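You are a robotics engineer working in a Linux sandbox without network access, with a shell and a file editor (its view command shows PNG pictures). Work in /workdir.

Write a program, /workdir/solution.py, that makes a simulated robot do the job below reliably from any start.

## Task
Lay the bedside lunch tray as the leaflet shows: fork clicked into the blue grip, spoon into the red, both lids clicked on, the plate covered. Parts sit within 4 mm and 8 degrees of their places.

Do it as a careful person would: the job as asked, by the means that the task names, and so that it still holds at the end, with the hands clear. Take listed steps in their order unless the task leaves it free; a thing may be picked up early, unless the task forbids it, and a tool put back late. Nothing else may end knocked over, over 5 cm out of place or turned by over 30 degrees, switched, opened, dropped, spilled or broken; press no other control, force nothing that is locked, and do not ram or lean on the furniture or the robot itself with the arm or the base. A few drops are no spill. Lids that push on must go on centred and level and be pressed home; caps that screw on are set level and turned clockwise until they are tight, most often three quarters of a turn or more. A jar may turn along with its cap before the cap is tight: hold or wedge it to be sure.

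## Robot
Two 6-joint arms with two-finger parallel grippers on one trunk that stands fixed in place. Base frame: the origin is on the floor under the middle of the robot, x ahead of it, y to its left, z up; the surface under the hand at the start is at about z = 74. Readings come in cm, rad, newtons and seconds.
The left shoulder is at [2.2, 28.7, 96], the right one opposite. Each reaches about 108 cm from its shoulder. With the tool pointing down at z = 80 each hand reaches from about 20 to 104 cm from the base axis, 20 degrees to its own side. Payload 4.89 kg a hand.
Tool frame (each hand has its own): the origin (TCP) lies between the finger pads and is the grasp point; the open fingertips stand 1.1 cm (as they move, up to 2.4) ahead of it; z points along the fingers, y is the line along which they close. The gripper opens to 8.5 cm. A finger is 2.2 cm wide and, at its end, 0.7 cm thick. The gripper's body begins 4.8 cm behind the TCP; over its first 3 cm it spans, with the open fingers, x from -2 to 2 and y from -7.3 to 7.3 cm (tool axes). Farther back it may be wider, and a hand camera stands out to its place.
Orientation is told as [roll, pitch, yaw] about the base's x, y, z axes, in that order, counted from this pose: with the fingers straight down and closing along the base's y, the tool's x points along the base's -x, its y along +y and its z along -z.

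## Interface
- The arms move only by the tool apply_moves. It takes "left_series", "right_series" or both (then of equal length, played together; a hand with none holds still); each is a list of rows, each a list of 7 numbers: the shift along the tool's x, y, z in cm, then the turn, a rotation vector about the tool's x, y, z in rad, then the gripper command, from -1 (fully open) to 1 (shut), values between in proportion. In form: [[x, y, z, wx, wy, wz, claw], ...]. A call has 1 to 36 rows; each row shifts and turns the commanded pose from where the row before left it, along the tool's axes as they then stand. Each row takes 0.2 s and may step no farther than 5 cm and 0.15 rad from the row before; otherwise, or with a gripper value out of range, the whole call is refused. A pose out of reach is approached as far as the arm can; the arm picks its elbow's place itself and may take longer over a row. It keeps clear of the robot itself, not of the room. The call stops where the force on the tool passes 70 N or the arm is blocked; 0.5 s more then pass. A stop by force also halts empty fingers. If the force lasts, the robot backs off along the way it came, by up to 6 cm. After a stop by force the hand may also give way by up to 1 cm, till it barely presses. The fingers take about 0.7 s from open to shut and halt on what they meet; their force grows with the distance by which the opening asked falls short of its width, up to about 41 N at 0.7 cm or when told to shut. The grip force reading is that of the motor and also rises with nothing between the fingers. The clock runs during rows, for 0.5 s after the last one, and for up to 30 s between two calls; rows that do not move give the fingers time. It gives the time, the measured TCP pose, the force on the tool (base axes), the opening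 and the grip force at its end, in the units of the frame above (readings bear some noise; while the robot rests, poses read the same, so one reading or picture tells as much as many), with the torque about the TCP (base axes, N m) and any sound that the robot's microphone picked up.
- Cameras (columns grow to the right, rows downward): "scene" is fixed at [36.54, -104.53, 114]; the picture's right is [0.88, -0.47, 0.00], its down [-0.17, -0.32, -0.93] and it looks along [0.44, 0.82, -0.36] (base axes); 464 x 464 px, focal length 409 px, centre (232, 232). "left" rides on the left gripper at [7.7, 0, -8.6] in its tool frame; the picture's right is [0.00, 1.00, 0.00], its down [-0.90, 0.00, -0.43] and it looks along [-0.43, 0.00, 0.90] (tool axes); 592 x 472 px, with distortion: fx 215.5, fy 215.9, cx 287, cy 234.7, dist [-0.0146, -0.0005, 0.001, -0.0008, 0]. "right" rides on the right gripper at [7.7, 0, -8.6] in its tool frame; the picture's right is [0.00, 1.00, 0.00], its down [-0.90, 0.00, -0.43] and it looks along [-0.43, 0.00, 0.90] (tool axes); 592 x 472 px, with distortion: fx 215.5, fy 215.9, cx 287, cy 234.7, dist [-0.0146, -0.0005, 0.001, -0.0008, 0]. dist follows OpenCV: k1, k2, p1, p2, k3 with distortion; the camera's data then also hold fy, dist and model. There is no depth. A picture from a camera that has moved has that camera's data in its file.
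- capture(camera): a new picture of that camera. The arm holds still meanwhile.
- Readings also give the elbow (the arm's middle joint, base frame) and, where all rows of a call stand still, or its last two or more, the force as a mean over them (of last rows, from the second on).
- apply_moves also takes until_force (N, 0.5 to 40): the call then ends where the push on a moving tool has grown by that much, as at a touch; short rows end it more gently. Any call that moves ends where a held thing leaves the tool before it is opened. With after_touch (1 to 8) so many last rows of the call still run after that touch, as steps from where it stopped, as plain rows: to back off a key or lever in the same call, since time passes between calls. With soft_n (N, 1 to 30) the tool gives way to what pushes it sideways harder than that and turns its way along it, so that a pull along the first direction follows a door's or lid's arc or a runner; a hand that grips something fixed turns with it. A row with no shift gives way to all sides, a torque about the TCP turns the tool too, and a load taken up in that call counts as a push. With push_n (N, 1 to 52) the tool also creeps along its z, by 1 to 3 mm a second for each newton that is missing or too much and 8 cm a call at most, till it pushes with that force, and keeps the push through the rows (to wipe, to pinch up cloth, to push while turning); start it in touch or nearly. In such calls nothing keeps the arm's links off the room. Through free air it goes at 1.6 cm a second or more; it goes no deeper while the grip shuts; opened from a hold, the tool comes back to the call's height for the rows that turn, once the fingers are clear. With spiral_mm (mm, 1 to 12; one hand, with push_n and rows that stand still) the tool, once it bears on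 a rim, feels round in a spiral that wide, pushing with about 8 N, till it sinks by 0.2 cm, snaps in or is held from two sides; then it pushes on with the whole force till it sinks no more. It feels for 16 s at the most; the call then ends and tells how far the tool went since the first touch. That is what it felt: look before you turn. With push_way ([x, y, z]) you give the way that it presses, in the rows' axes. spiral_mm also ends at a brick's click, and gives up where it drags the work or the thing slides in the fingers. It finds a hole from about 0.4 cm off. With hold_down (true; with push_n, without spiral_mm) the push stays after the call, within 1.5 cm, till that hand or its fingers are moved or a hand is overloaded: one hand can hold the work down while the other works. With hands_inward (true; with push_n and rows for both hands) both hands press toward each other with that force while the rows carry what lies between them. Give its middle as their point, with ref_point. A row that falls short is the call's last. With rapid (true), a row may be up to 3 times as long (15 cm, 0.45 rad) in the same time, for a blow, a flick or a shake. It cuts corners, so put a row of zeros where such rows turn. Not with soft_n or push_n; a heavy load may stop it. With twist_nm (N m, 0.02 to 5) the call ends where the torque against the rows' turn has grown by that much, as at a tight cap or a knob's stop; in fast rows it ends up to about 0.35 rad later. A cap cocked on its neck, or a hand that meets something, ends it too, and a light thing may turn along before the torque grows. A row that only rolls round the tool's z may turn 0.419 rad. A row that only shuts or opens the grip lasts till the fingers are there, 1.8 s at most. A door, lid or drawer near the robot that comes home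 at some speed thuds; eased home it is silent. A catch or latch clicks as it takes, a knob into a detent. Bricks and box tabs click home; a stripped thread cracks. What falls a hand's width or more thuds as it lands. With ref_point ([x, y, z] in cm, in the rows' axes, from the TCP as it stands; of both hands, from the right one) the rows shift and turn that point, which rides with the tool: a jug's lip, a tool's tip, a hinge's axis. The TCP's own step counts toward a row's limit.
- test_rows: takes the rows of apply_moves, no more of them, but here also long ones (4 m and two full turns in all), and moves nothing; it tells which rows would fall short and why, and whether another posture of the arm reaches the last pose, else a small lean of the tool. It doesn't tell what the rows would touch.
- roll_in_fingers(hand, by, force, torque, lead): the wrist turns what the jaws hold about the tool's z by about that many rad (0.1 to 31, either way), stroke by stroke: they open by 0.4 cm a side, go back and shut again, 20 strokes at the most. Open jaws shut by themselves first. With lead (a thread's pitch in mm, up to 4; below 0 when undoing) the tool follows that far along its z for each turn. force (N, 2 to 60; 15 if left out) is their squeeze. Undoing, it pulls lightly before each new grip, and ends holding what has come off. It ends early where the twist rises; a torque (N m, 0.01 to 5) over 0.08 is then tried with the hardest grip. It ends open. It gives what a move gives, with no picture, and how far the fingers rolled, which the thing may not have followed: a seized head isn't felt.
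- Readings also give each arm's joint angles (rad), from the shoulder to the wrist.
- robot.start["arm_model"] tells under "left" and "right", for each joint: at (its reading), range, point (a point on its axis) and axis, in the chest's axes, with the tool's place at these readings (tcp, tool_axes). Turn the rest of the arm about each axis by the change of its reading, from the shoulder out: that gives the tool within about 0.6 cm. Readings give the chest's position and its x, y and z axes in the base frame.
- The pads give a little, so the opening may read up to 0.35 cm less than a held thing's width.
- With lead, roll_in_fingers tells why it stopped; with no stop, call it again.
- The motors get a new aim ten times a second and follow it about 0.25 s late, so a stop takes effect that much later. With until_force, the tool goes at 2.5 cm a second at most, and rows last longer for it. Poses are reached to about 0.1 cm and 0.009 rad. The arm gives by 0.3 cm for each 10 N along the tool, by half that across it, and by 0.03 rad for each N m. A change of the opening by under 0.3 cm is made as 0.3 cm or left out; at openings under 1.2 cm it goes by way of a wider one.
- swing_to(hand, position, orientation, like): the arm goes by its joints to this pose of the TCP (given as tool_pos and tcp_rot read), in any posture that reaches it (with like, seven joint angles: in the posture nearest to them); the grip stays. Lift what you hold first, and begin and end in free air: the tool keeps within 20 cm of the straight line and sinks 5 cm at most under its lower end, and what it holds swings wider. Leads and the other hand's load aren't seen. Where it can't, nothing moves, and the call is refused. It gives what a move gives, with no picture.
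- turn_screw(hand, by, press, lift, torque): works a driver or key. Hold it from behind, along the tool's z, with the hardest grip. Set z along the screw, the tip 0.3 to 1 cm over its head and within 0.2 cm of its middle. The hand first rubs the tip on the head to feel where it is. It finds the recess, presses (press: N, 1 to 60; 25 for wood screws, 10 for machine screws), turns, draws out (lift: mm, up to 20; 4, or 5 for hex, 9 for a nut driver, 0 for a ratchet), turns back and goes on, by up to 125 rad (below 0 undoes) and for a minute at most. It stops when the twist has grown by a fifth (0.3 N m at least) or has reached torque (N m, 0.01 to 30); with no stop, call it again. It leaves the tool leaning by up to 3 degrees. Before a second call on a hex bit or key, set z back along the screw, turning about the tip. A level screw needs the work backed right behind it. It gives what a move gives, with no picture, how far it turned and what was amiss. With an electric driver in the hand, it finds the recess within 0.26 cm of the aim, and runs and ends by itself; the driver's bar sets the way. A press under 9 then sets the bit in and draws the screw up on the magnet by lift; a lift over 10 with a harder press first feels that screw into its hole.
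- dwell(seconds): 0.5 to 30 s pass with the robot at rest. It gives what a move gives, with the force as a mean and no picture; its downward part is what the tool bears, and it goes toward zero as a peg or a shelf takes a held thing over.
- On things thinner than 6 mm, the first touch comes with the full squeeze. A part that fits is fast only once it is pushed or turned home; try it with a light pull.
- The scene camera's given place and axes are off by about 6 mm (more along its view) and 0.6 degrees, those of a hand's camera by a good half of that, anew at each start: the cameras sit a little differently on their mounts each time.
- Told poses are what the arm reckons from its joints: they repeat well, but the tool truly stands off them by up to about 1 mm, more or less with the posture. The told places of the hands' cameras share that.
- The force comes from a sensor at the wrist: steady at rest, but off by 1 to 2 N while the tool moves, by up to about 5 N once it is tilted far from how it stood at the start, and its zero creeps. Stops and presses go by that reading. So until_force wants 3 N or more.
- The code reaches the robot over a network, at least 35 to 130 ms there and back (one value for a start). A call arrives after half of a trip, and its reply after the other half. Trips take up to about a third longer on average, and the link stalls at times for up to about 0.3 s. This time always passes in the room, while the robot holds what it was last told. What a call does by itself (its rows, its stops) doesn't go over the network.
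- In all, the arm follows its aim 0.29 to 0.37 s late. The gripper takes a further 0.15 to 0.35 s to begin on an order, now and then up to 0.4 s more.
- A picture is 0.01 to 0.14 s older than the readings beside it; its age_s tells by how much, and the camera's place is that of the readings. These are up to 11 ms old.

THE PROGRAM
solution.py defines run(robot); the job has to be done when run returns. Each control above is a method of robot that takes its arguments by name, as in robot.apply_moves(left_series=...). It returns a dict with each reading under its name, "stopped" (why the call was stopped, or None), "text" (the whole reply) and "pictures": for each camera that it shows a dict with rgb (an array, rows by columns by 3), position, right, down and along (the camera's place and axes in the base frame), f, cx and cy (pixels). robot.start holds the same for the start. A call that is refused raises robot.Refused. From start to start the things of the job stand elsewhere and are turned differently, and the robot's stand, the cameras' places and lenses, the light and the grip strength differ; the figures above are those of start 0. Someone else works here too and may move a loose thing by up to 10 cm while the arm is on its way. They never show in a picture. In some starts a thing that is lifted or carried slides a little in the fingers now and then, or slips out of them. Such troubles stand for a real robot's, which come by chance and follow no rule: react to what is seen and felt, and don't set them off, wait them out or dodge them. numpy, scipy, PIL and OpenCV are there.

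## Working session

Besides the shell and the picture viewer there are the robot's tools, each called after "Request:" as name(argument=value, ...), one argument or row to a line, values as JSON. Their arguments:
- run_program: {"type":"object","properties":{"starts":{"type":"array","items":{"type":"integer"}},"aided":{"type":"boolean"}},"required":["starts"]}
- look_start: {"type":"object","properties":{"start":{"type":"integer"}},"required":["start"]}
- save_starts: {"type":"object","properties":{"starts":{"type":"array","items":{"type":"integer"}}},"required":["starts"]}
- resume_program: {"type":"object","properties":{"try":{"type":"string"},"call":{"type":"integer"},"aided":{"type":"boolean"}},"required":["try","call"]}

Start 0 reads:
t: 0.0
left_tool_pos: [54.19, 14.28, 98.93]
left_tcp_rot: [0.0, 0.002, 0.002]
left_wrist_force: [0.0, 0.0, 0.0]
left_torque: [0.0, 0.0, 0.0]
left_grip_width: 8.53
left_grip_force: 0.1
left_joint angles: [0.279, 0.18, 0.0, 1.773, 1.951, 1.571, 0.279]
left_elbow: [13.11, 39.21, 137.81]
right_tool_pos: [58.59, -39.24, 101.81]
right_tcp_rot: [-0.002, -0.002, 0.0]
right_wrist_force: [0.0, 0.0, 0.0]
right_torque: [0.0, 0.0, 0.0]
right_grip_width: 8.53
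right_grip_force: 0.0
right_joint angles: [-0.204, 0.087, 0.0, 1.805, 1.892, 1.573, -0.204]
right_elbow: [9.69, -42.09, 138.32]
chest position: [0.0, 0.01, 95.99]
chest axes: [[1.0, 0.0, 0.0], [0.0, 1.0, 0.0], [0.0, 0.0, 1.0]]
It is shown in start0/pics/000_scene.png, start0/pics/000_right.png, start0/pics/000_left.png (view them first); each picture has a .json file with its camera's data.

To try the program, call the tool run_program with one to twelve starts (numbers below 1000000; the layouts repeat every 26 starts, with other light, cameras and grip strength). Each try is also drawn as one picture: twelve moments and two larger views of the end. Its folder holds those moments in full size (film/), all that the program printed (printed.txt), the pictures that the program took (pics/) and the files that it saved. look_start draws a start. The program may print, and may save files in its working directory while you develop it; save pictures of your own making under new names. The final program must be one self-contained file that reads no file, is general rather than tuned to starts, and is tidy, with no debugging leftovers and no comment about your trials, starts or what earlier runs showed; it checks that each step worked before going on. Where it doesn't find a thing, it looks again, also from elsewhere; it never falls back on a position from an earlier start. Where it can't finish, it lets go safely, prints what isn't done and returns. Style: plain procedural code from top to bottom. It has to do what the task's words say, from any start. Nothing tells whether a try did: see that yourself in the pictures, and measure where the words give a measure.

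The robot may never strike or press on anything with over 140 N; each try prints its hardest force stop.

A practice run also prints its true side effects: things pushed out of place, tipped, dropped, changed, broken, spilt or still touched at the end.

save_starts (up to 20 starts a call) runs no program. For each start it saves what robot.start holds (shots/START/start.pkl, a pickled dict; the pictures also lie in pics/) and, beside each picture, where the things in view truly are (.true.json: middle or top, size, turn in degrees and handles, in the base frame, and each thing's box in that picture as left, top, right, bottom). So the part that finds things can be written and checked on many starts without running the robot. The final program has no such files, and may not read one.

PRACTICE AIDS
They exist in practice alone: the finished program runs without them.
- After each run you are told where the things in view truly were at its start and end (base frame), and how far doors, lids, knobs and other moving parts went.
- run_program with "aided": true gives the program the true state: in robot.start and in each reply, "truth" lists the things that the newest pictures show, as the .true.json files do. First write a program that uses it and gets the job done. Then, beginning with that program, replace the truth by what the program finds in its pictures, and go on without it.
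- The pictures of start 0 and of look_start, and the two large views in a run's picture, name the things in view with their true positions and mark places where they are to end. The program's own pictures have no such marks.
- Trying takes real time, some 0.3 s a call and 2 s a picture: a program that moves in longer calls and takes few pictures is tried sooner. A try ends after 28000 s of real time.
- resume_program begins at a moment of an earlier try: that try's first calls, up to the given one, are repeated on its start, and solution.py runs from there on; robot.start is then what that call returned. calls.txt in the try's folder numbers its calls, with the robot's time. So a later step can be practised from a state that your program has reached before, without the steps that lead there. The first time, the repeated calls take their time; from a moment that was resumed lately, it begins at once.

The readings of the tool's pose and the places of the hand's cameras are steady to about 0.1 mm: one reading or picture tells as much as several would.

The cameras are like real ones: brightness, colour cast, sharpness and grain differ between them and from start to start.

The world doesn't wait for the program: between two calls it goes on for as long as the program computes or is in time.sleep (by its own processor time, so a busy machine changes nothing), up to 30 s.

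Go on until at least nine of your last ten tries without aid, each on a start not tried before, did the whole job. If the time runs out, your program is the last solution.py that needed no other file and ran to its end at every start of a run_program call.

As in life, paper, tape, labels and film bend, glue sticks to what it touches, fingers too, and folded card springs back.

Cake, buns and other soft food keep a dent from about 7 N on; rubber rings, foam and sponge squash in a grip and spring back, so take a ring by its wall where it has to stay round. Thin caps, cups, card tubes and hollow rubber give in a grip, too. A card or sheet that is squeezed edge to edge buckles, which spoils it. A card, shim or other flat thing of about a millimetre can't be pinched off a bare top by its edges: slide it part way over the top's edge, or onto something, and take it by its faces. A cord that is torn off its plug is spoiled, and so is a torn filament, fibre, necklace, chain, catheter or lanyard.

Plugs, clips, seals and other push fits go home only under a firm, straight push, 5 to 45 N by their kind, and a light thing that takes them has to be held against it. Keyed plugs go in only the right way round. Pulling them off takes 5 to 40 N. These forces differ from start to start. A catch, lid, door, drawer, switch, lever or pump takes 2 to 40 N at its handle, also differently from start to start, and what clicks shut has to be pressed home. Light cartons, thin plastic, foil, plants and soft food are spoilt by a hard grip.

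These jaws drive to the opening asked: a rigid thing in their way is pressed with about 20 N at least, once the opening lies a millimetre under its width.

```bash
cd /workdir; ls -laR . | head -50; cat start0/pics/*.json; nproc; free -g; python3 -c "import numpy, scipy, cv2, PIL; print(numpy.__version__, scipy.__version__, cv2.__version__, PIL.__version__)"; python3 --version
```

```text
.:
total 16
drwxr-xr-x  4 agent agent 4096 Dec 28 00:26 .
drwxr-xr-x 22 root  root  4096 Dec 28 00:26 ..
drwxr-xr-x  2 agent agent 4096 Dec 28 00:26 pics
drwxr-xr-x  3 agent agent 4096 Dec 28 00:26 start0

./pics:
total 8
drwxr-xr-x 2 agent agent 4096 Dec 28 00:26 .
drwxr-xr-x 4 agent agent 4096 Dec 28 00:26 ..

./start0:
total 12
drwxr-xr-x 3 agent agent 4096 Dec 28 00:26 .
drwxr-xr-x 4 agent agent 4096 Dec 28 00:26 ..
drwxr-xr-x 2 agent agent 4096 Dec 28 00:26 pics

./start0/pics:
total 1244
drwxr-xr-x 2 agent agent   4096 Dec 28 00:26 .
drwxr-xr-x 3 agent agent   4096 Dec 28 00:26 ..
-rw-r--r-- 1 agent agent    270 Jan  1  1970 000_left.json
-rw-r--r-- 1 agent agent 423051 Jan  1  1970 000_left.png
-rw-r--r-- 1 agent agent    274 Jan  1  1970 000_right.json
-rw-r--r-- 1 agent agent 412410 Jan  1  1970 000_right.png
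-rw-r--r-- 1 agent agent    194 Jan  1  1970 000_scene.json
-rw-r--r-- 1 agent agent 411034 Jan  1  1970 000_scene.png
{"position": [46.4, 14.34, 107.53], "right": [0.0001, 1.0, -0.0006], "down": [0.9038, 0.0002, 0.428], "along": [0.428, -0.0005, -0.9038], "f": 215.5, "cx": 287.0, "cy": 234.7, "fy": 215.9, "dist": [-0.0146, -0.0005, 0.001, -0.0008, 0], "model": "radial", "age_s": 0.078}{"position": [50.95, -39.15, 110.35], "right": [0.0009, 1.0, -0.0028], "down": [0.9023, 0.0005, 0.4313], "along": [0.4313, -0.0029, -0.9023], "f": 215.5, "cx": 287.0, "cy": 234.7, "fy": 215.9, "dist": [-0.0146, -0.0005, 0.001, -0.0008, 0], "model": "radial", "age_s": 0.082}{"position": [36.54, -104.53, 114.0], "right": [0.8832, -0.469, 0.0], "down": [-0.1703, -0.3206, -0.9318], "along": [0.437, 0.8229, -0.363], "f": 408.9, "cx": 232.0, "cy": 232.0, "age_s": 0.093}2
               total        used        free      shared  buff/cache   available
Mem:               3           0           3           0           0           3
Swap:              0           0           0
2.3.5 1.16.1 4.12.0 12.3.0
Python 3.13.15
```

View /workdir/start0/pics/000_scene.png

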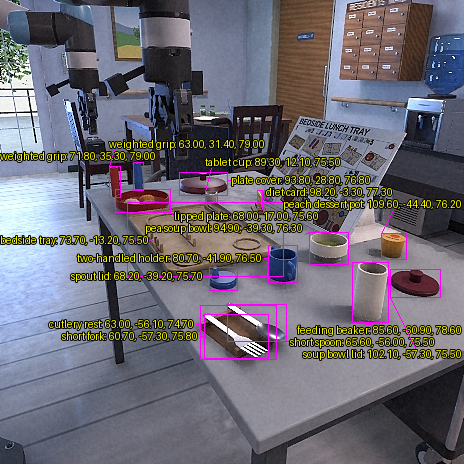

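View /workdir/start0/pics/000_right.png

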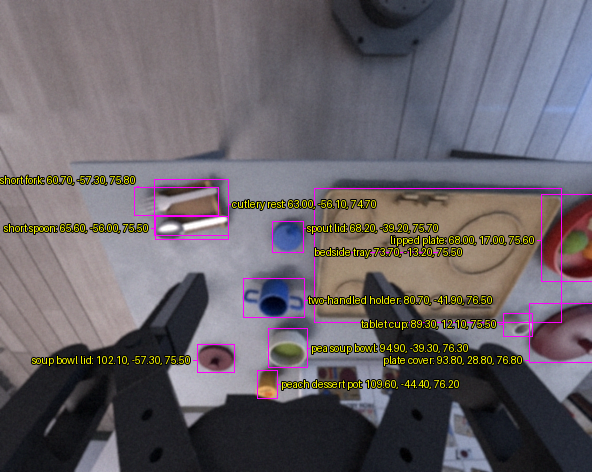

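View /workdir/start0/pics/000_left.png

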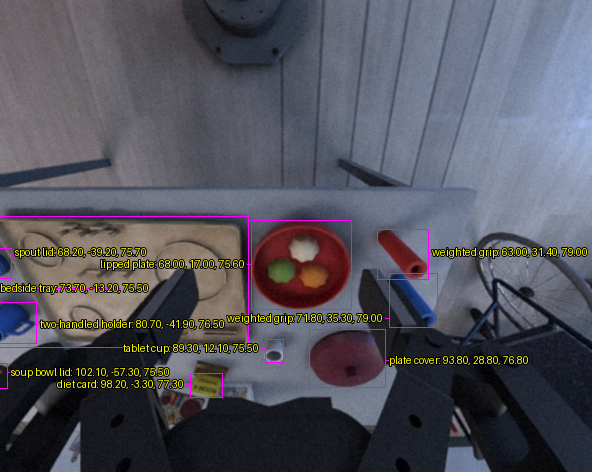

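Request:
save_starts(
  starts=[0,1,2,3,4,5,6,7,8,9,10,11,12],
)

```text
shots/0: start.pkl, pics/000_scene.true.json, pics/000_right.true.json, pics/000_left.true.json
shots/1: start.pkl, pics/000_scene.true.json, pics/000_right.true.json, pics/000_left.true.json
shots/2: start.pkl, pics/000_scene.true.json, pics/000_right.true.json, pics/000_left.true.json
shots/3: start.pkl, pics/000_scene.true.json, pics/000_right.true.json, pics/000_left.true.json
shots/4: start.pkl, pics/000_scene.true.json, pics/000_right.true.json, pics/000_left.true.json
shots/5: start.pkl, pics/000_scene.true.json, pics/000_right.true.json, pics/000_left.true.json
shots/6: start.pkl, pics/000_scene.true.json, pics/000_right.true.json, pics/000_left.true.json
shots/7: start.pkl, pics/000_scene.true.json, pics/000_right.true.json, pics/000_left.true.json
shots/8: start.pkl, pics/000_scene.true.json, pics/000_right.true.json, pics/000_left.true.json
shots/9: start.pkl, pics/000_scene.true.json, pics/000_right.true.json, pics/000_left.true.json
shots/10: start.pkl, pics/000_scene.true.json, pics/000_right.true.json, pics/000_left.true.json
shots/11: start.pkl, pics/000_scene.true.json, pics/000_right.true.json, pics/000_left.true.json
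shots/12: start.pkl, pics/000_scene.true.json, pics/000_right.true.json, pics/000_left.true.json
```

Request:
look_start(
  start=1,
)

```text
t: 0.0
left_tool_pos: [56.93, 24.56, 101.48]
left_tcp_rot: [0.0, 0.0, 0.0]
left_wrist_force: [0.0, 0.0, 0.0]
left_torque: [0.0, 0.0, 0.0]
left_grip_width: 8.52
left_grip_force: 0.1
left_joint angles: [0.079, 0.119, 0.0, 1.778, 1.897, 1.571, 0.079]
left_elbow: [10.9, 40.9, 138.2]
right_tool_pos: [57.93, -25.95, 105.17]
right_tcp_rot: [0.0, 0.0, 0.0]
right_wrist_force: [0.0, 0.0, 0.0]
right_torque: [0.0, 0.0, 0.0]
right_grip_width: 8.52
right_grip_force: 0.0
right_joint angles: [0.051, 0.106, 0.0, 1.693, 1.799, 1.571, 0.051]
right_elbow: [10.38, -41.09, 138.29]
chest position: [0.02, -0.01, 95.97]
chest axes: [[1.0, 0.0, 0.0], [0.0, 1.0, 0.0], [0.0, 0.0, 1.0]]
pictures: runs/002_start1/pics/000_scene.png, runs/002_start1/pics/000_right.png, runs/002_start1/pics/000_left.png
```

```bash
cd /workdir; cat shots/0/pics/000_scene.true.json; echo; python3 -c "
import pickle
d=pickle.load(open('shots/0/start.pkl','rb'))
for k,v in d.items():
    if k=='pictures':
        for c,p in v.items(): print(c,{a:(b if a!='rgb' else b.shape) for a,b in p.items()})
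    else: print(k,':',v)
"; ls -R shots/0 runs
```

```text
{"time_s": 0.0, "things": [{"name": "bedside tray", "centre": [73.7, -13.2, 75.5], "size": [40.0, 28.0, 2.9], "yaw": -92.0, "tilt": 0, "foot_top_z": [74.0, 76.9], "box": [127, 202, 283, 276]}, {"name": "lipped plate", "centre": [68.0, 17.0, 75.6], "size": [16.6, 16.6, 3.2], "yaw": -90.0, "tilt": 0, "foot_top_z": [74.0, 77.2], "box": [115, 189, 170, 212]}, {"name": "pea soup bowl", "centre": [94.9, -39.3, 76.3], "size": [8.4, 8.4, 4.7], "yaw": -8.0, "tilt": 0, "foot_top_z": [74.0, 78.7], "box": [309, 232, 348, 264]}, {"name": "two-handled holder", "centre": [80.7, -41.9, 76.5], "size": [12.3, 5.8, 5.0], "yaw": -101.0, "tilt": 0, "foot_top_z": [74.0, 79.0], "box": [268, 245, 297, 282]}, {"name": "peach dessert pot", "centre": [109.6, -44.4, 76.2], "size": [5.2, 5.2, 4.4], "yaw": -67.0, "tilt": 0, "foot_top_z": [74.0, 78.4], "box": [381, 233, 406, 259]}, {"name": "tablet cup", "centre": [89.3, 12.1, 75.5], "size": [4.0, 4.0, 3.0], "yaw": 108.0, "tilt": 0, "foot_top_z": [74.0, 77.0], "box": [205, 191, 217, 202]}, {"name": "plate cover", "centre": [93.8, 28.8, 76.8], "size": [17.6, 17.6, 5.5], "yaw": 51.0, "tilt": 0, "foot_top_z": [74.0, 79.5], "box": [179, 172, 227, 195]}, {"name": "feeding beaker", "centre": [85.6, -60.9, 78.6], "size": [4.9, 4.9, 9.2], "yaw": 171.0, "tilt": 0, "foot_top_z": [74.0, 83.2], "box": [352, 262, 388, 322]}, {"name": "diet card", "centre": [98.2, -3.3, 77.3], "size": [6.0, 0.4, 5.0], "yaw": -111.0, "tilt": 0, "foot_top_z": [74.8, 79.8], "box": [257, 190, 262, 209]}, {"name": "weighted grip", "centre": [71.8, 35.3, 79.0], "size": [2.8, 2.8, 10.0], "yaw": 36.0, "tilt": 0, "foot_top_z": [74.0, 84.0], "box": [133, 162, 143, 190]}, {"name": "weighted grip", "centre": [63.0, 31.4, 79.0], "size":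 [2.8, 2.8, 10.0], "yaw": 16.0, "tilt": 0, "foot_top_z": [74.0, 84.0], "box": [109, 166, 120, 197]}, {"name": "short fork", "centre": [60.7, -57.3, 75.8], "size": [2.5, 0.7, 13.8], "yaw": 12.0, "tilt": 90, "foot_top_z": [75.4, 76.1], "box": [204, 314, 268, 358]}, {"name": "short spoon", "centre": [65.6, -56.0, 75.5], "size": [3.4, 0.6, 13.2], "yaw": 12.0, "tilt": 90, "foot_top_z": [75.2, 75.8], "box": [227, 304, 286, 341]}, {"name": "soup bowl lid", "centre": [102.1, -57.3, 75.5], "size": [9.1, 9.1, 3.0], "yaw": -160.0, "tilt": 0, "foot_top_z": [74.0, 77.0], "box": [390, 269, 440, 297]}, {"name": "spout lid", "centre": [68.2, -39.2, 75.7], "size": [5.6, 5.6, 3.4], "yaw": -118.0, "tilt": 0, "foot_top_z": [74.0, 77.4], "box": [209, 267, 237, 290]}, {"name": "cutlery rest", "centre": [63.0, -56.1, 74.7], "size": [10.7, 8.4, 1.5], "yaw": -78.0, "tilt": 0, "foot_top_z": [74.0, 75.4], "box": [200, 305, 276, 359]}]}
stopped : None
text : t: 0.0
left_tool_pos: [54.19, 14.28, 98.93]
left_tcp_rot: [0.0, 0.002, 0.002]
left_wrist_force: [0.0, 0.0, 0.0]
left_torque: [0.0, 0.0, 0.0]
left_grip_width: 8.53
left_grip_force: 0.1
left_joint angles: [0.279, 0.18, 0.0, 1.773, 1.951, 1.571, 0.279]
left_elbow: [13.11, 39.21, 137.81]
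right_tool_pos: [58.59, -39.24, 101.81]
right_tcp_rot: [-0.002, -0.002, 0.0]
right_wrist_force: [0.0, 0.0, 0.0]
right_torque: [0.0, 0.0, 0.0]
right_grip_width: 8.53
right_grip_force: 0.0
right_joint angles: [-0.204, 0.087, 0.0, 1.805, 1.892, 1.573, -0.204]
right_elbow: [9.69, -42.09, 138.32]
chest position: [0.0, 0.01, 95.99]
chest axes: [[1.0, 0.0, 0.0], [0.0, 1.0, 0.0], [0.0, 0.0, 1.0]]
t : 0.0
left_tool_pos : [54.19, 14.28, 98.93]
left_tcp_rot : [0.0, 0.002, 0.002]
left_wrist_force : [0.0, 0.0, 0.0]
left_torque : [0.0, 0.0, 0.0]
left_grip_width : 8.53
left_grip_force : 0.1
left_joint angles : [0.279, 0.18, 0.0, 1.773, 1.951, 1.571, 0.279]
left_elbow : [13.11, 39.21, 137.81]
right_tool_pos : [58.59, -39.24, 101.81]
right_tcp_rot : [-0.002, -0.002, 0.0]
right_wrist_force : [0.0, 0.0, 0.0]
right_torque : [0.0, 0.0, 0.0]
right_grip_width : 8.53
right_grip_force : 0.0
right_joint angles : [-0.204, 0.087, 0.0, 1.805, 1.892, 1.573, -0.204]
right_elbow : [9.69, -42.09, 138.32]
chest position : [0.0, 0.01, 95.99]
chest axes : [[1.0, 0.0, 0.0], [0.0, 1.0, 0.0], [0.0, 0.0, 1.0]]
scene {'position': array([  36.54, -104.53,  114.  ]), 'right': array([ 0.8832, -0.469 ,  0.    ]), 'down': array([-0.1703, -0.3206, -0.9318]), 'along': array([ 0.437 ,  0.8229, -0.363 ]), 'f': 408.9, 'cx': 232.0, 'cy': 232.0, 'age_s': 0.093, 'rgb': (464, 464, 3)}
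right {'position': array([ 50.95, -39.15, 110.35]), 'right': array([ 9.0e-04,  1.0e+00, -2.8e-03]), 'down': array([9.023e-01, 5.000e-04, 4.313e-01]), 'along': array([ 0.4313, -0.0029, -0.9023]), 'f': 215.5, 'cx': 287.0, 'cy': 234.7, 'fy': 215.9, 'dist': array([-0.0146, -0.0005,  0.001 , -0.0008,  0.    ]), 'model': 'radial', 'age_s': 0.082, 'rgb': (472, 592, 3)}
left {'position': array([ 46.4 ,  14.34, 107.53]), 'right': array([ 1.e-04,  1.e+00, -6.e-04]), 'down': array([9.038e-01, 2.000e-04, 4.280e-01]), 'along': array([ 4.280e-01, -5.000e-04, -9.038e-01]), 'f': 215.5, 'cx': 287.0, 'cy': 234.7, 'fy': 215.9, 'dist': array([-0.0146, -0.0005,  0.001 , -0.0008,  0.    ]), 'model': 'radial', 'age_s': 0.078, 'rgb': (472, 592, 3)}
arm_model : {'left': {'at': [0.27838, 0.18047, 0.0, 1.77343, 1.95215, 1.57027, 0.27995], 'range': [[-2.96706, 2.96706], [-1.65806, 1.95477], [0.0, 0.0], [0.03491, 2.86234], [-1.15192, 4.76475], [-2.96706, 2.96706], [-3.05433, 3.05433]], 'point': [[6.0, 42.0, 0.0], [2.21, 28.73, 0.0], [2.21, 28.73, 0.0], [13.14, 39.23, 41.81], [48.1, 29.24, 27.16], [44.61, 17.03, 27.16], [54.21, 14.28, 17.14]], 'axis': [[0.0, 0.0, -1.0], [0.2749, 0.9615, 0.0], [0.0, 0.0, 0.0], [0.2749, 0.9615, 0.0], [-0.2749, -0.9615, 0.0], [0.9615, -0.2749, -0.0017], [0.0018, 0.0001, 1.0]], 'slides': [False, False, False, False, False, False, False], 'tcp': [54.18, 14.28, 2.94], 'tool_axes': [[-1.0, -0.0015, 0.0018], [-0.0015, 1.0, -0.0001], [-0.0018, -0.0001, -1.0]]}, 'right': {'at': [-0.20403, 0.08674, 0.0, 1.80415, 1.89281, 1.57272, -0.20438], 'range': [[-2.96706, 2.96706], [-1.65806, 1.95477], [0.0, 0.0], [0.03491, 2.86234], [-1.15192, 4.76475], [-2.96706, 2.96706], [-3.05433, 3.05433]], 'point': [[6.0, -42.0, 0.0], [8.8, -28.49, 0.0], [8.8, -28.49, 0.0], [9.75, -42.06, 42.34], [46.18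, -49.6, 30.01], [48.76, -37.16, 30.01], [58.56, -39.21, 20.03]], 'axis': [[0.0, 0.0, 1.0], [0.2026, 0.9793, 0.0], [0.0, 0.0, 0.0], [0.2026, 0.9793, 0.0], [-0.2026, -0.9793, 0.0], [-0.9793, 0.2026, -0.0019], [0.0015, -0.0023, -1.0]], 'slides': [False, False, False, False, False, False, False], 'tcp': [58.58, -39.24, 5.82], 'tool_axes': [[-1.0, -0.0004, -0.0015], [-0.0004, 1.0, -0.0023], [0.0015, -0.0023, -1.0]]}}
runs:
002_start1

runs/002_start1:
pics

runs/002_start1/pics:
000_left.json
000_left.png
000_right.json
000_right.png
000_scene.json
000_scene.png

shots/0:
pics
start.pkl

shots/0/pics:
000_left.json
000_left.png
000_left.true.json
000_right.json
000_right.png
000_right.true.json
000_scene.json
000_scene.png
000_scene.true.json
```

View /workdir/runs/002_start1/pics/000_scene.png

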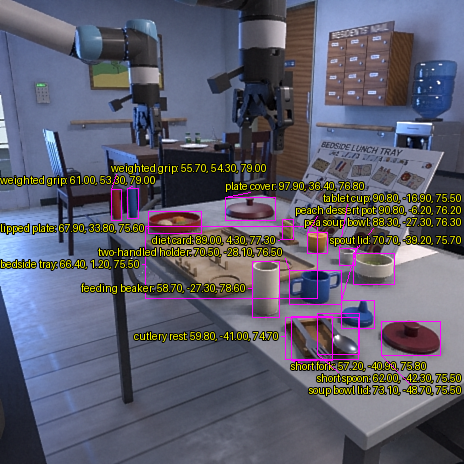

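Request:
save_starts(
  starts=[13,14,15,16,17,18,19,20,21,22,23,24,25],
)

```text
shots/13: start.pkl, pics/000_scene.true.json, pics/000_right.true.json, pics/000_left.true.json
shots/14: start.pkl, pics/000_scene.true.json, pics/000_right.true.json, pics/000_left.true.json
shots/15: start.pkl, pics/000_scene.true.json, pics/000_right.true.json, pics/000_left.true.json
shots/16: start.pkl, pics/000_scene.true.json, pics/000_right.true.json, pics/000_left.true.json
shots/17: start.pkl, pics/000_scene.true.json, pics/000_right.true.json, pics/000_left.true.json
shots/18: start.pkl, pics/000_scene.true.json, pics/000_right.true.json, pics/000_left.true.json
shots/19: start.pkl, pics/000_scene.true.json, pics/000_right.true.json, pics/000_left.true.json
shots/20: start.pkl, pics/000_scene.true.json, pics/000_right.true.json, pics/000_left.true.json
shots/21: start.pkl, pics/000_scene.true.json, pics/000_right.true.json, pics/000_left.true.json
shots/22: start.pkl, pics/000_scene.true.json, pics/000_right.true.json, pics/000_left.true.json
shots/23: start.pkl, pics/000_scene.true.json, pics/000_right.true.json, pics/000_left.true.json
shots/24: start.pkl, pics/000_scene.true.json, pics/000_right.true.json, pics/000_left.true.json
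shots/25: start.pkl, pics/000_scene.true.json, pics/000_right.true.json, pics/000_left.true.json
```

```bash
cd /workdir; mkdir -p dev tmp; cat > dev/layouts.py <<'E'
import json,glob,pickle,numpy as np,cv2
def truth(s):
    out={}
    for c in ['scene','left','right']:
        d=json.load(open(f'/workdir/shots/{s}/pics/000_{c}.true.json'))
        for t in d['things']:
            key=(t['name'],tuple(t['centre']))
            out[key]=t
    return list(out.values())
if __name__=='__main__':
    tiles=[]
    for s in range(26):
        T=truth(s)
        d=pickle.load(open(f'/workdir/shots/{s}/start.pkl','rb'))
        im=np.full((330,600,3),255,np.uint8)
        P=lambda x,y:(int(300-y*3.5),int(330-(x-35)*3.5))
        for t in T:
            x,y,z=t['centre']; sx,sy,sz=t['size']
            if t['tilt']>45: sy=sz
            a=np.radians(t['yaw']); u=np.array([np.cos(a),np.sin(a)]); v=np.array([-u[1],u[0]])
            if abs(sx-sy)<0.01: cv2.circle(im,P(x,y),int(sx/2*3.5),(0,0,0))
            else:
                pts=np.array([P(*(np.array([x,y])+i*u*sx/2+j*v*sy/2)) for i,j in[(1,1),(1,-1),(-1,-1),(-1,1)]])
                cv2.polylines(im,[pts],True,(0,0,0))
            cv2.putText(im,''.join(w[:2] for w in t['name'].split()),P(x,y),0,0.35,(0,0,255))
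        cv2.putText(im,f'{s} n={len(T)}',(5,20),0,0.6,(255,0,0))
        tiles.append(im)
        print(s,len(T),d['left_tool_pos'],d['right_tool_pos'],d['pictures']['scene']['position'],[(t['centre'],t['yaw'],t['size']) for t in T if 'tray' in t['name']])
    tiles.append(tiles[0]*0)
    for k in range(3):
        cv2.imwrite(f'/workdir/tmp/lay{k}.png',np.vstack([np.hstack(tiles[k*9+i*3:k*9+i*3+3]) for i in range(3)]))
E
python3 dev/layouts.py
```

```text
0 16 [54.19, 14.28, 98.93] [58.59, -39.24, 101.81] [  36.54 -104.53  114.  ] [([73.7, -13.2, 75.5], -92.0, [40.0, 28.0, 2.9])]
1 16 [56.93, 24.56, 101.48] [57.93, -25.95, 105.17] [ 13.91 -87.89 112.25] [([66.4, 1.2, 75.5], -91.0, [40.0, 28.0, 2.9])]
2 16 [65.85, 44.13, 97.9] [72.02, -29.41, 100.14] [ -3.02  78.71 116.74] [([74.7, 3.5, 75.5], 91.0, [40.0, 28.0, 2.9])]
3 16 [64.43, 19.0, 101.99] [61.87, -41.53, 106.46] [-59.5  160.14 173.07] [([72.0, -9.6, 75.5], -94.0, [40.0, 28.0, 2.9])]
4 16 [55.25, 8.88, 101.74] [68.5, -42.19, 98.21] [ 12.76  58.29 131.25] [([68.9, -9.8, 75.5], -89.0, [40.0, 28.0, 2.9])]
5 16 [62.66, 22.76, 97.97] [63.89, -42.37, 103.66] [ -29.88 -132.01  162.15] [([79.5, -10.0, 75.5], -90.0, [40.0, 28.0, 2.9])]
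6 16 [64.55, 26.23, 99.23] [67.7, -26.54, 100.39] [ -44.42 -124.77  146.37] [([72.8, -5.3, 75.5], -89.0, [40.0, 28.0, 2.9])]
7 16 [59.27, 18.75, 104.32] [59.27, -35.89, 98.5] [  4.33 -84.88 120.28] [([69.3, -16.1, 75.5], -89.0, [40.0, 28.0, 2.9])]
8 16 [63.53, 22.04, 97.65] [55.36, -33.18, 100.18] [  49.45 -106.51  131.67] [([68.8, -10.2, 75.5], -92.0, [40.0, 28.0, 2.9])]
9 16 [61.41, 32.73, 103.57] [53.36, -17.27, 105.2] [ 17.12 131.64 116.47] [([65.2, -0.6, 75.5], -89.0, [40.0, 28.0, 2.9])]
10 16 [61.53, 16.65, 101.75] [72.63, -32.2, 98.91] [ 12.53 -80.36 133.37] [([77.6, -9.7, 75.5], -87.0, [40.0, 28.0, 2.9])]
11 16 [57.39, 20.65, 103.78] [53.28, -17.57, 104.69] [ 15.3  123.28 120.64] [([75.7, 0.4, 75.5], -90.0, [40.0, 28.0, 2.9])]
12 16 [54.31, 13.61, 108.27] [51.48, -29.62, 106.05] [ 17.28 -82.35 131.73] [([61.3, -6.6, 75.5], -92.0, [40.0, 28.0, 2.9])]
13 16 [63.62, 15.04, 102.99] [51.59, -29.46, 103.67] [-10.81  97.03 124.44] [([68.5, -9.4, 75.5], -93.0, [40.0, 28.0, 2.9])]
14 16 [63.58, 40.94, 106.96] [60.67, -23.81, 103.2] [   1.31 -114.37  143.82] [([62.7, 4.7, 75.5], 95.0, [40.0, 28.0, 2.9])]
15 16 [54.92, 11.13, 107.13] [51.49, -37.46, 103.19] [  49.3  -109.34  128.95] [([80.6, -15.7, 75.5], -89.0, [40.0, 28.0, 2.9])]
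16 16 [57.07, 32.9, 98.37] [58.04, -22.91, 105.11] [ 25.89 -79.24 106.7 ] [([72.7, 7.8, 75.5], -89.0, [40.0, 28.0, 2.9])]
17 16 [52.72, 27.81, 106.04] [59.37, -24.39, 101.91] [ 12.82 -88.03 115.35] [([65.7, 1.5, 75.5], -89.0, [40.0, 28.0, 2.9])]
18 16 [54.56, 31.77, 106.22] [52.81, -18.71, 104.08] [ 28.92  94.46 123.83] [([69.5, 0.2, 75.5], -91.0, [40.0, 28.0, 2.9])]
19 16 [52.02, 35.44, 108.32] [53.75, -15.86, 104.61] [-10.01  67.65 123.46] [([69.4, 6.5, 75.5], -89.0, [40.0, 28.0, 2.9])]
20 16 [70.57, 32.96, 101.07] [58.95, -22.74, 107.33] [ 16.75  88.05 122.55] [([74.1, 4.7, 75.5], -90.0, [40.0, 28.0, 2.9])]
21 16 [58.58, 21.58, 106.08] [56.99, -35.2, 104.12] [ 49.53 119.49 122.26] [([74.5, -10.0, 75.5], -90.0, [40.0, 28.0, 2.9])]
22 16 [57.07, 33.04, 98.01] [69.29, -28.42, 98.92] [-10.95 -96.73 124.97] [([70.6, 5.4, 75.5], -90.0, [40.0, 28.0, 2.9])]
23 16 [66.73, 31.41, 103.94] [62.71, -22.95, 102.02] [ -0.78 -75.34 122.09] [([69.0, 6.5, 75.5], -86.0, [40.0, 28.0, 2.9])]
24 16 [71.53, 26.35, 98.34] [61.32, -27.69, 107.08] [ -1.78 107.19 142.05] [([66.7, -5.8, 75.5], -89.0, [40.0, 28.0, 2.9])]
25 16 [62.03, 22.84, 106.82] [52.1, -35.74, 104.78] [ 20.1   75.48 112.89] [([69.5, -10.0, 75.5], -90.0, [40.0, 28.0, 2.9])]
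```

View /workdir/tmp/lay0.png

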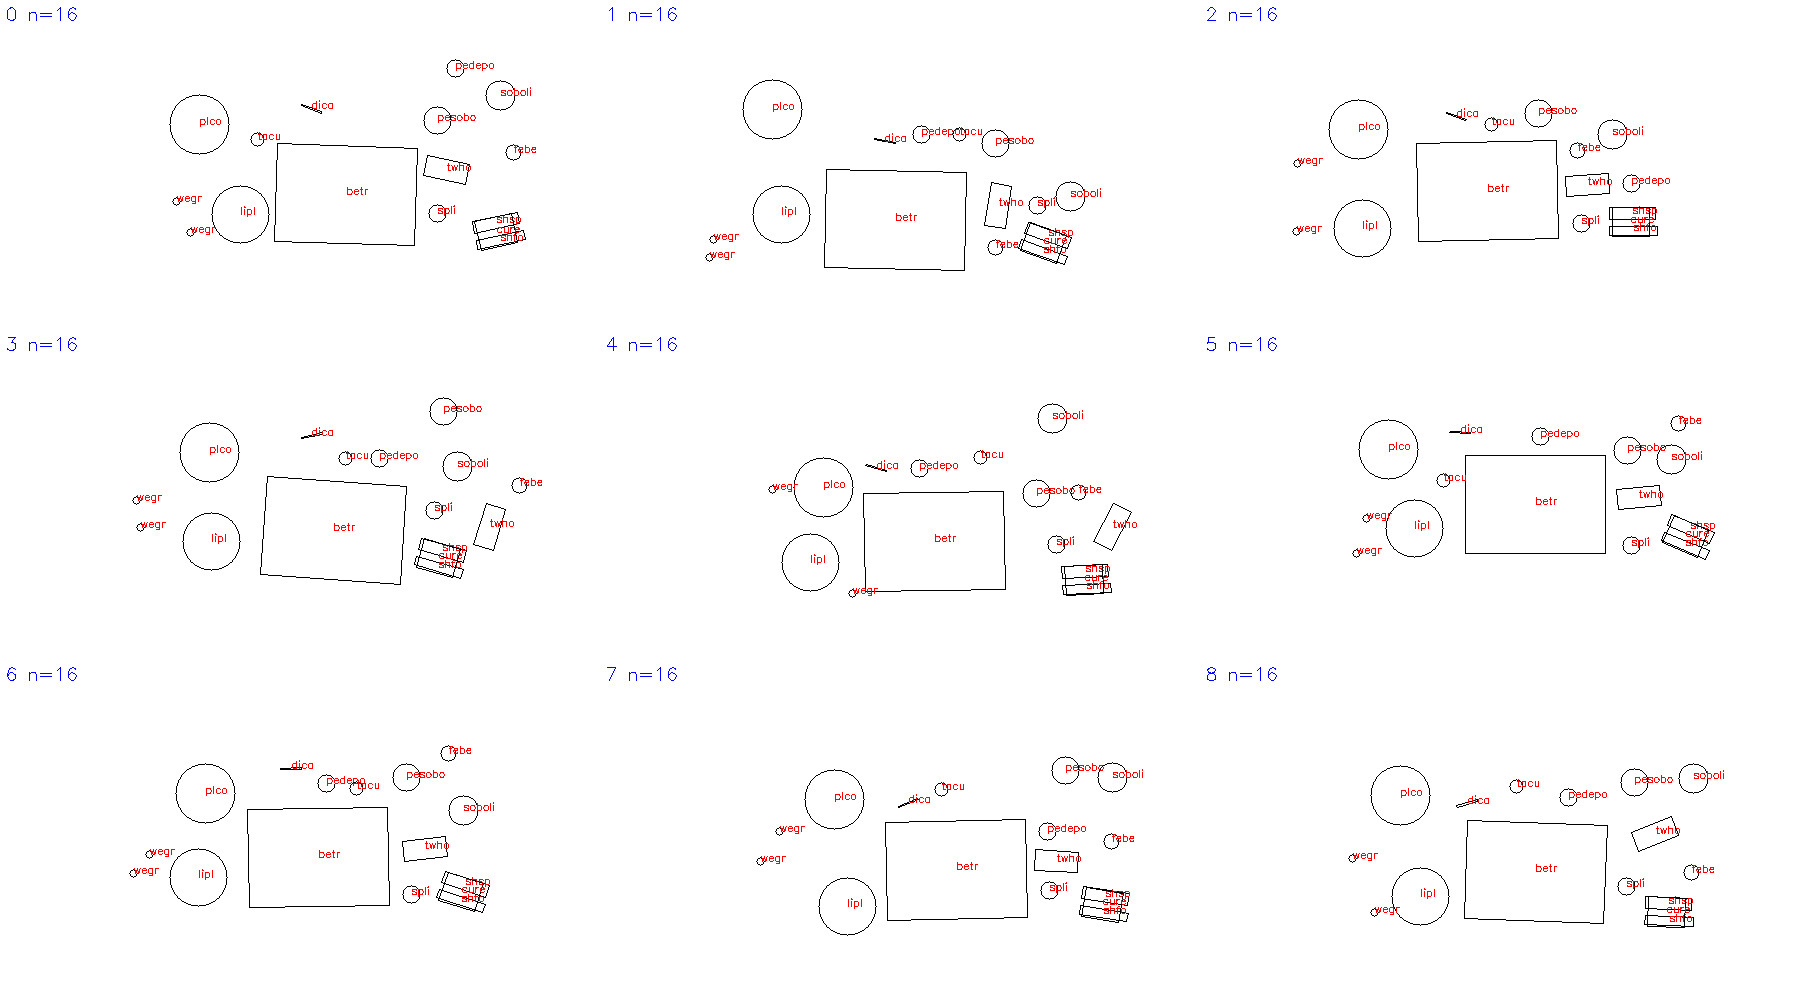

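```bash
cd /workdir; python3 - <<'E'
import cv2,pickle,numpy as np
ims=[]
for s in range(26):
    d=pickle.load(open(f'/workdir/shots/{s}/start.pkl','rb'))
    ims.append(d['pictures']['scene']['rgb'][:,:,::-1])
for k in range(3):
    x=ims[k*9:k*9+9]
    while len(x)<9:x.append(x[0]*0)
    cv2.imwrite(f'tmp/sc{k}.png',np.vstack([np.hstack(x[i*3:i*3+3]) for i in range(3)]))
E
```

```text
(no output)
```

View /workdir/tmp/sc0.png

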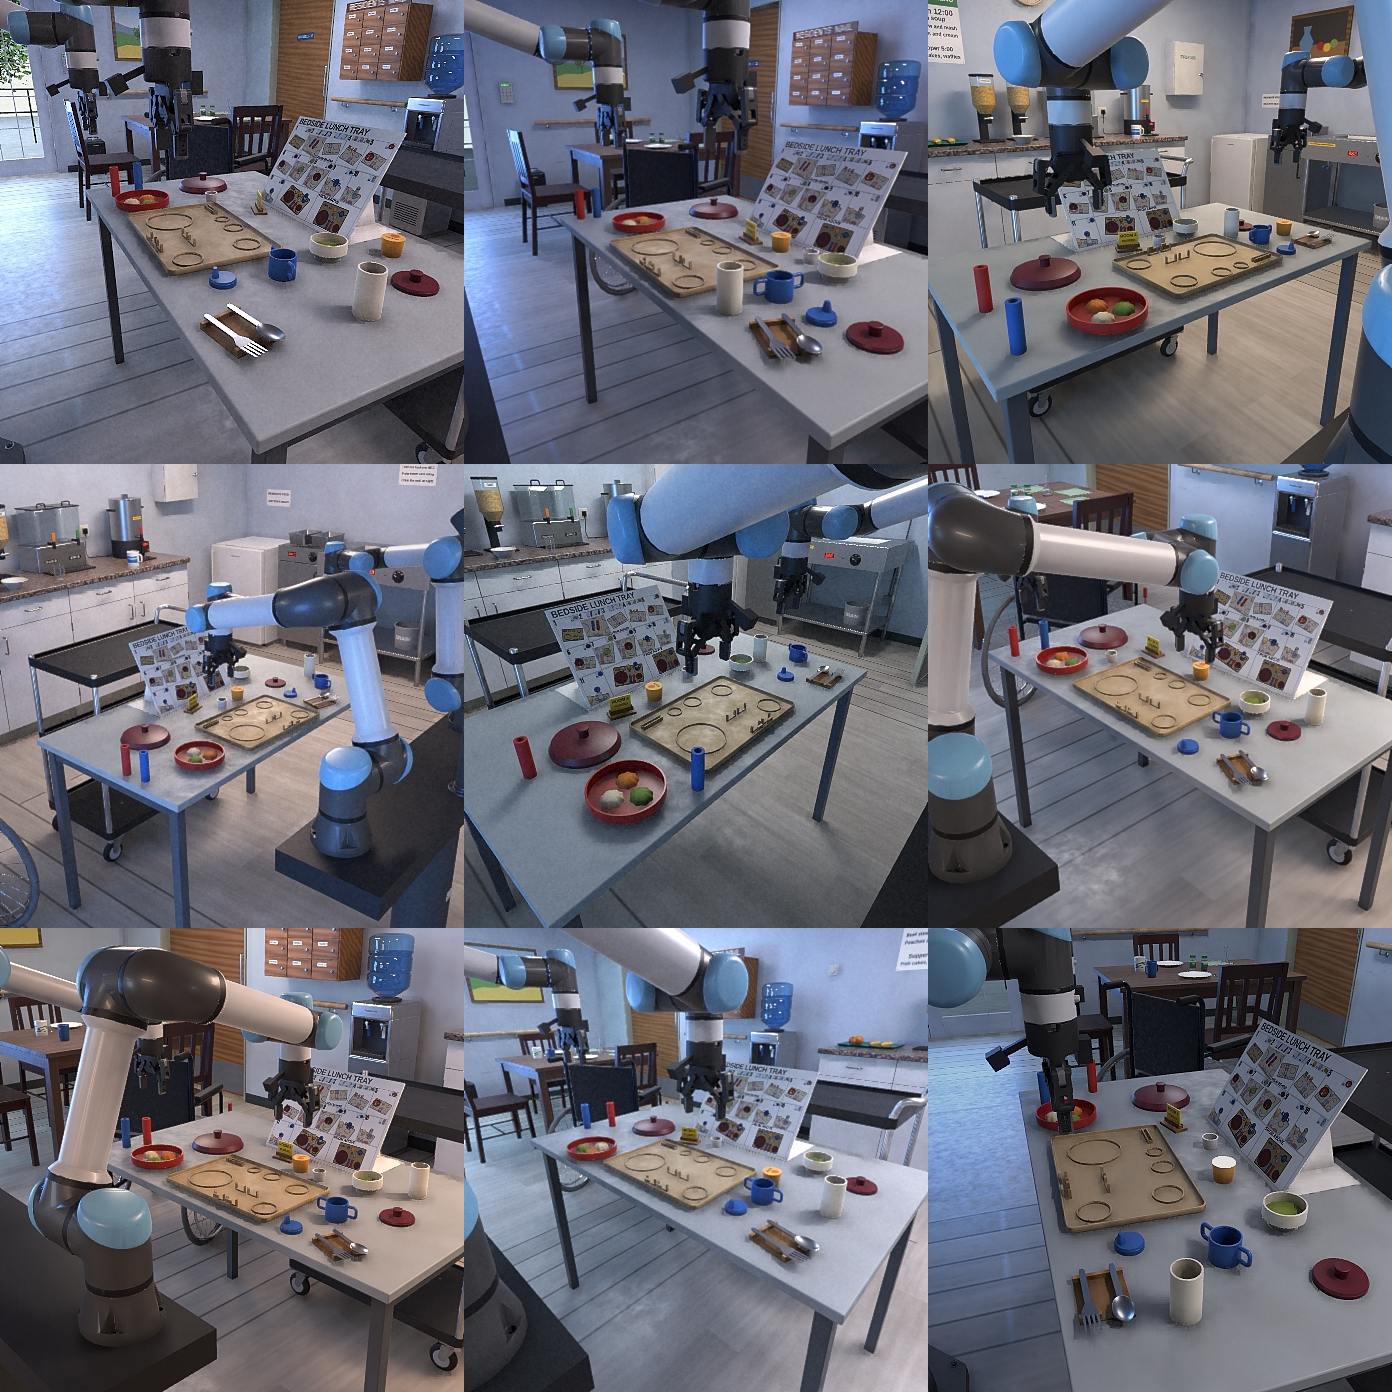

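```bash
cd /workdir; python3 - <<'E'
import cv2,pickle,numpy as np
d=pickle.load(open('shots/0/start.pkl','rb'))
p=d['pictures']['scene']
def ray(u,v): return p['along']+p['right']*(u-p['cx'])/p['f']+p['down']*(v-p['cy'])/p['f']
for u,v in[(345,240),(263,200)]:
    r=ray(u,v); print(p['position']+r*(74-p['position'][2])/r[2])
for (u,v),y in[((407,132),-32),((300,118),8)]:
    r=ray(u,v); print(p['position']+r*(y-p['position'][1])/r[1])
cv2.imwrite('tmp/a.png',cv2.resize(p['rgb'][100:380,90:450,::-1],None,fx=4,fy=4,interpolation=cv2.INTER_CUBIC))
E
```

```text
[107.6509657  -32.44562247  74.        ]
[107.87043483   7.49945037  74.        ]
[125.22594675 -32.         100.01127546]
[121.69814827   8.         100.07790939]
```

View /workdir/tmp/a.png

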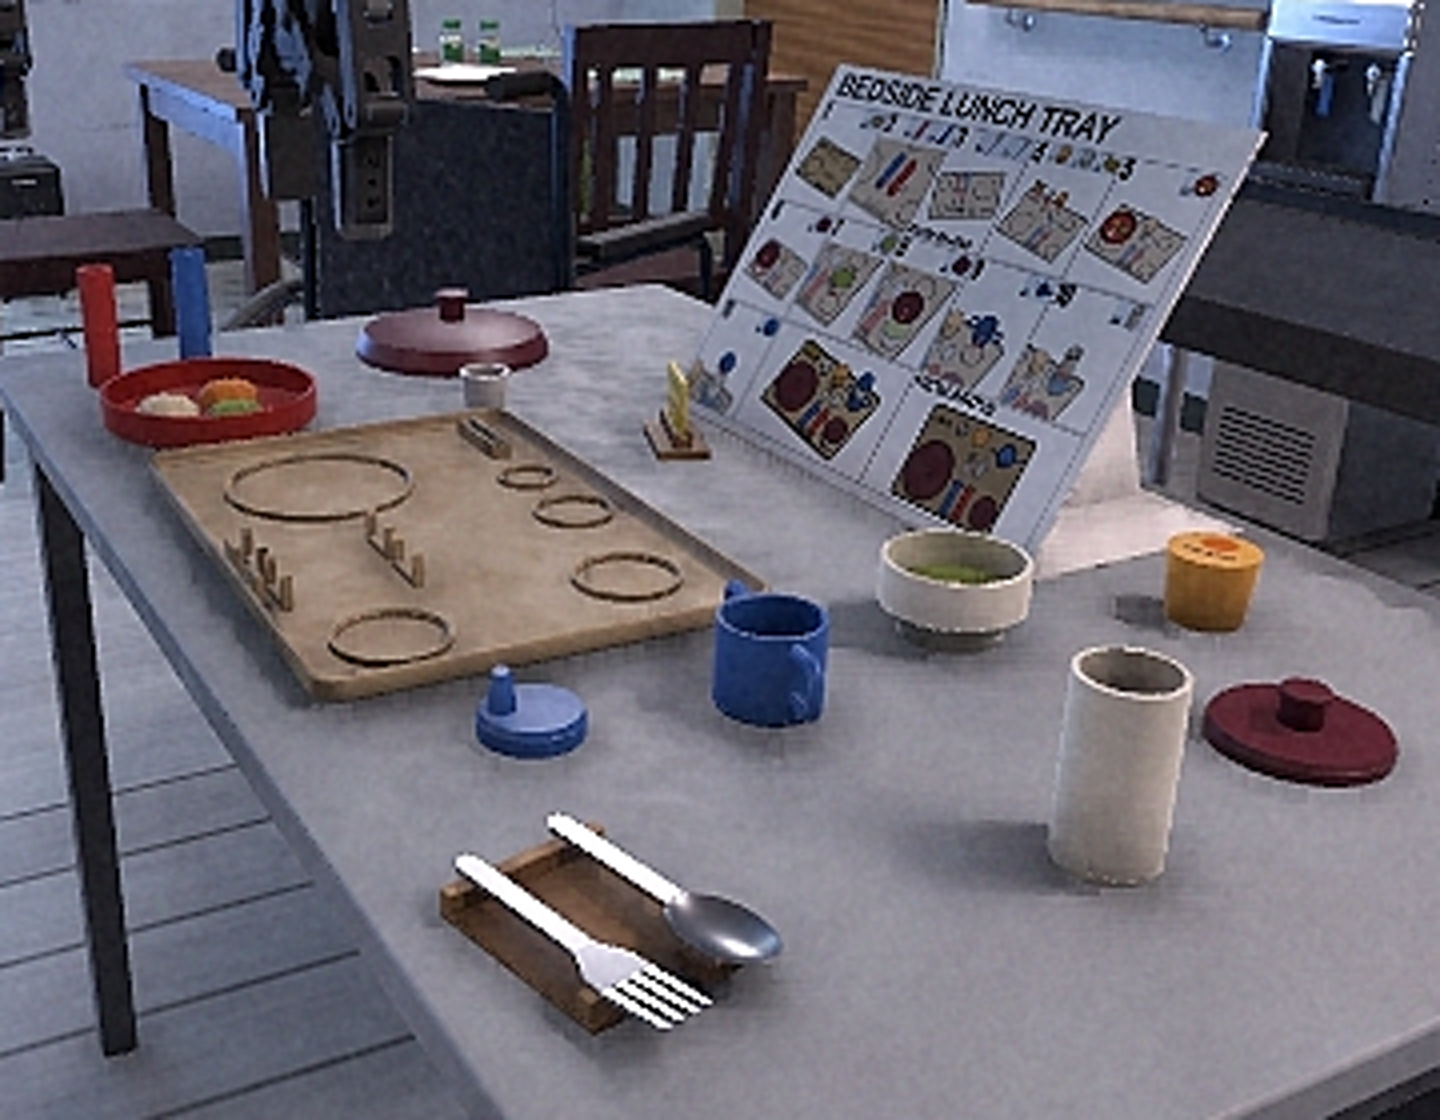

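```bash
cd /workdir; cat > dev/base0.py <<'E'
import numpy as np, cv2, pickle, time
from scipy.spatial.transform import Rotation as Rot
R0=np.diag([-1.,1.,-1.])
def rpy2R(a): return Rot.from_euler('xyz',a).as_matrix()@R0
def R2rpy(R): return Rot.from_matrix(R@R0).as_euler('xyz')
def ori(roll=0,pitch=0,yaw=0): return rpy2R(np.radians([roll,pitch,yaw]))
S={}
def init(robot):
    S['robot']=robot; S['last']=robot.start; S['claw']={'left':-1,'right':-1}; S['n']=0
def pose(h):
    r=S['last']; return np.array(r[h+'_tool_pos']),rpy2R(r[h+'_tcp_rot'])
def rows_to(p0,Ra,p1,Rb,claw,step=4.0,turn=0.14,n=None):
    rv=Rot.from_matrix(Ra.T@Rb).as_rotvec()
    if n is None: n=int(max(1,np.ceil(np.linalg.norm(p1-p0)/step),np.ceil(np.linalg.norm(rv)/turn)))
    rows=[];R=Ra
    for i in range(n):
        rows.append([*(R.T@(p1-p0)/n),*(rv/n),claw]); R=R@Rot.from_rotvec(rv/n).as_matrix()
    return [[float(v) for v in r] for r in rows]
def go(h,p,R=None,claw=None,step=4.0,**kw):
    p0,Ra=pose(h)
    if R is None:R=Ra
    if claw is not None:S['claw'][h]=claw
    rows=rows_to(p0,Ra,np.array(p,float),R,S['claw'][h],step)
    for i in range(0,len(rows),36):
        S['last']=r=S['robot'].apply_moves(**{h+'_series':rows[i:i+36]},**kw)
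        if r['stopped']:break
    q,Rq=pose(h)
    print(h,'go',np.round(p,2),'err',np.round(q-p,2),np.round(Rot.from_matrix(Rq@R.T).as_rotvec(),3),'F',r[h+'_wrist_force'],'w',r[h+'_grip_width'],r['stopped'],'pics',list(r.get('pictures',{})))
    return r
def snap(c,name=None):
    r=S['robot'].capture(camera=c); p=r['pictures'][c]
    S['n']+=1
    pickle.dump((p,{k:v for k,v in r.items() if k!='pictures'},{k:v for k,v in S['last'].items() if k!='pictures'}),open(f"snap_{S['n']:03d}_{name or c}.pkl",'wb'))
    return p
E
cat dev/base0.py > solution.py; cat >> solution.py <<'E'
def run(robot):
    init(robot)
    go('left',[54,35,102])
    r=go('right',[85,-12,105],ori(0,-45,0))
    print(r['text']); print(r.keys())
    snap('right')
    R=ori(0,-55,0)
    up=np.array([0.5,0,0.866]); nrm=np.array([-0.866,0,0.5])
    for s in (29,21,14):
        for y in ((-26,-13,0) if s!=21 else (0,-13,-26)):
            go('right',np.array([107.7,y,74])+up*s+nrm*5.5,R)
            snap('right')
    r=robot.capture(camera='scene'); print(r['text']); print(r.keys())
    go('right',[85,-12,105],ori(0,-45,0))
E
```

```text
(no output)
```

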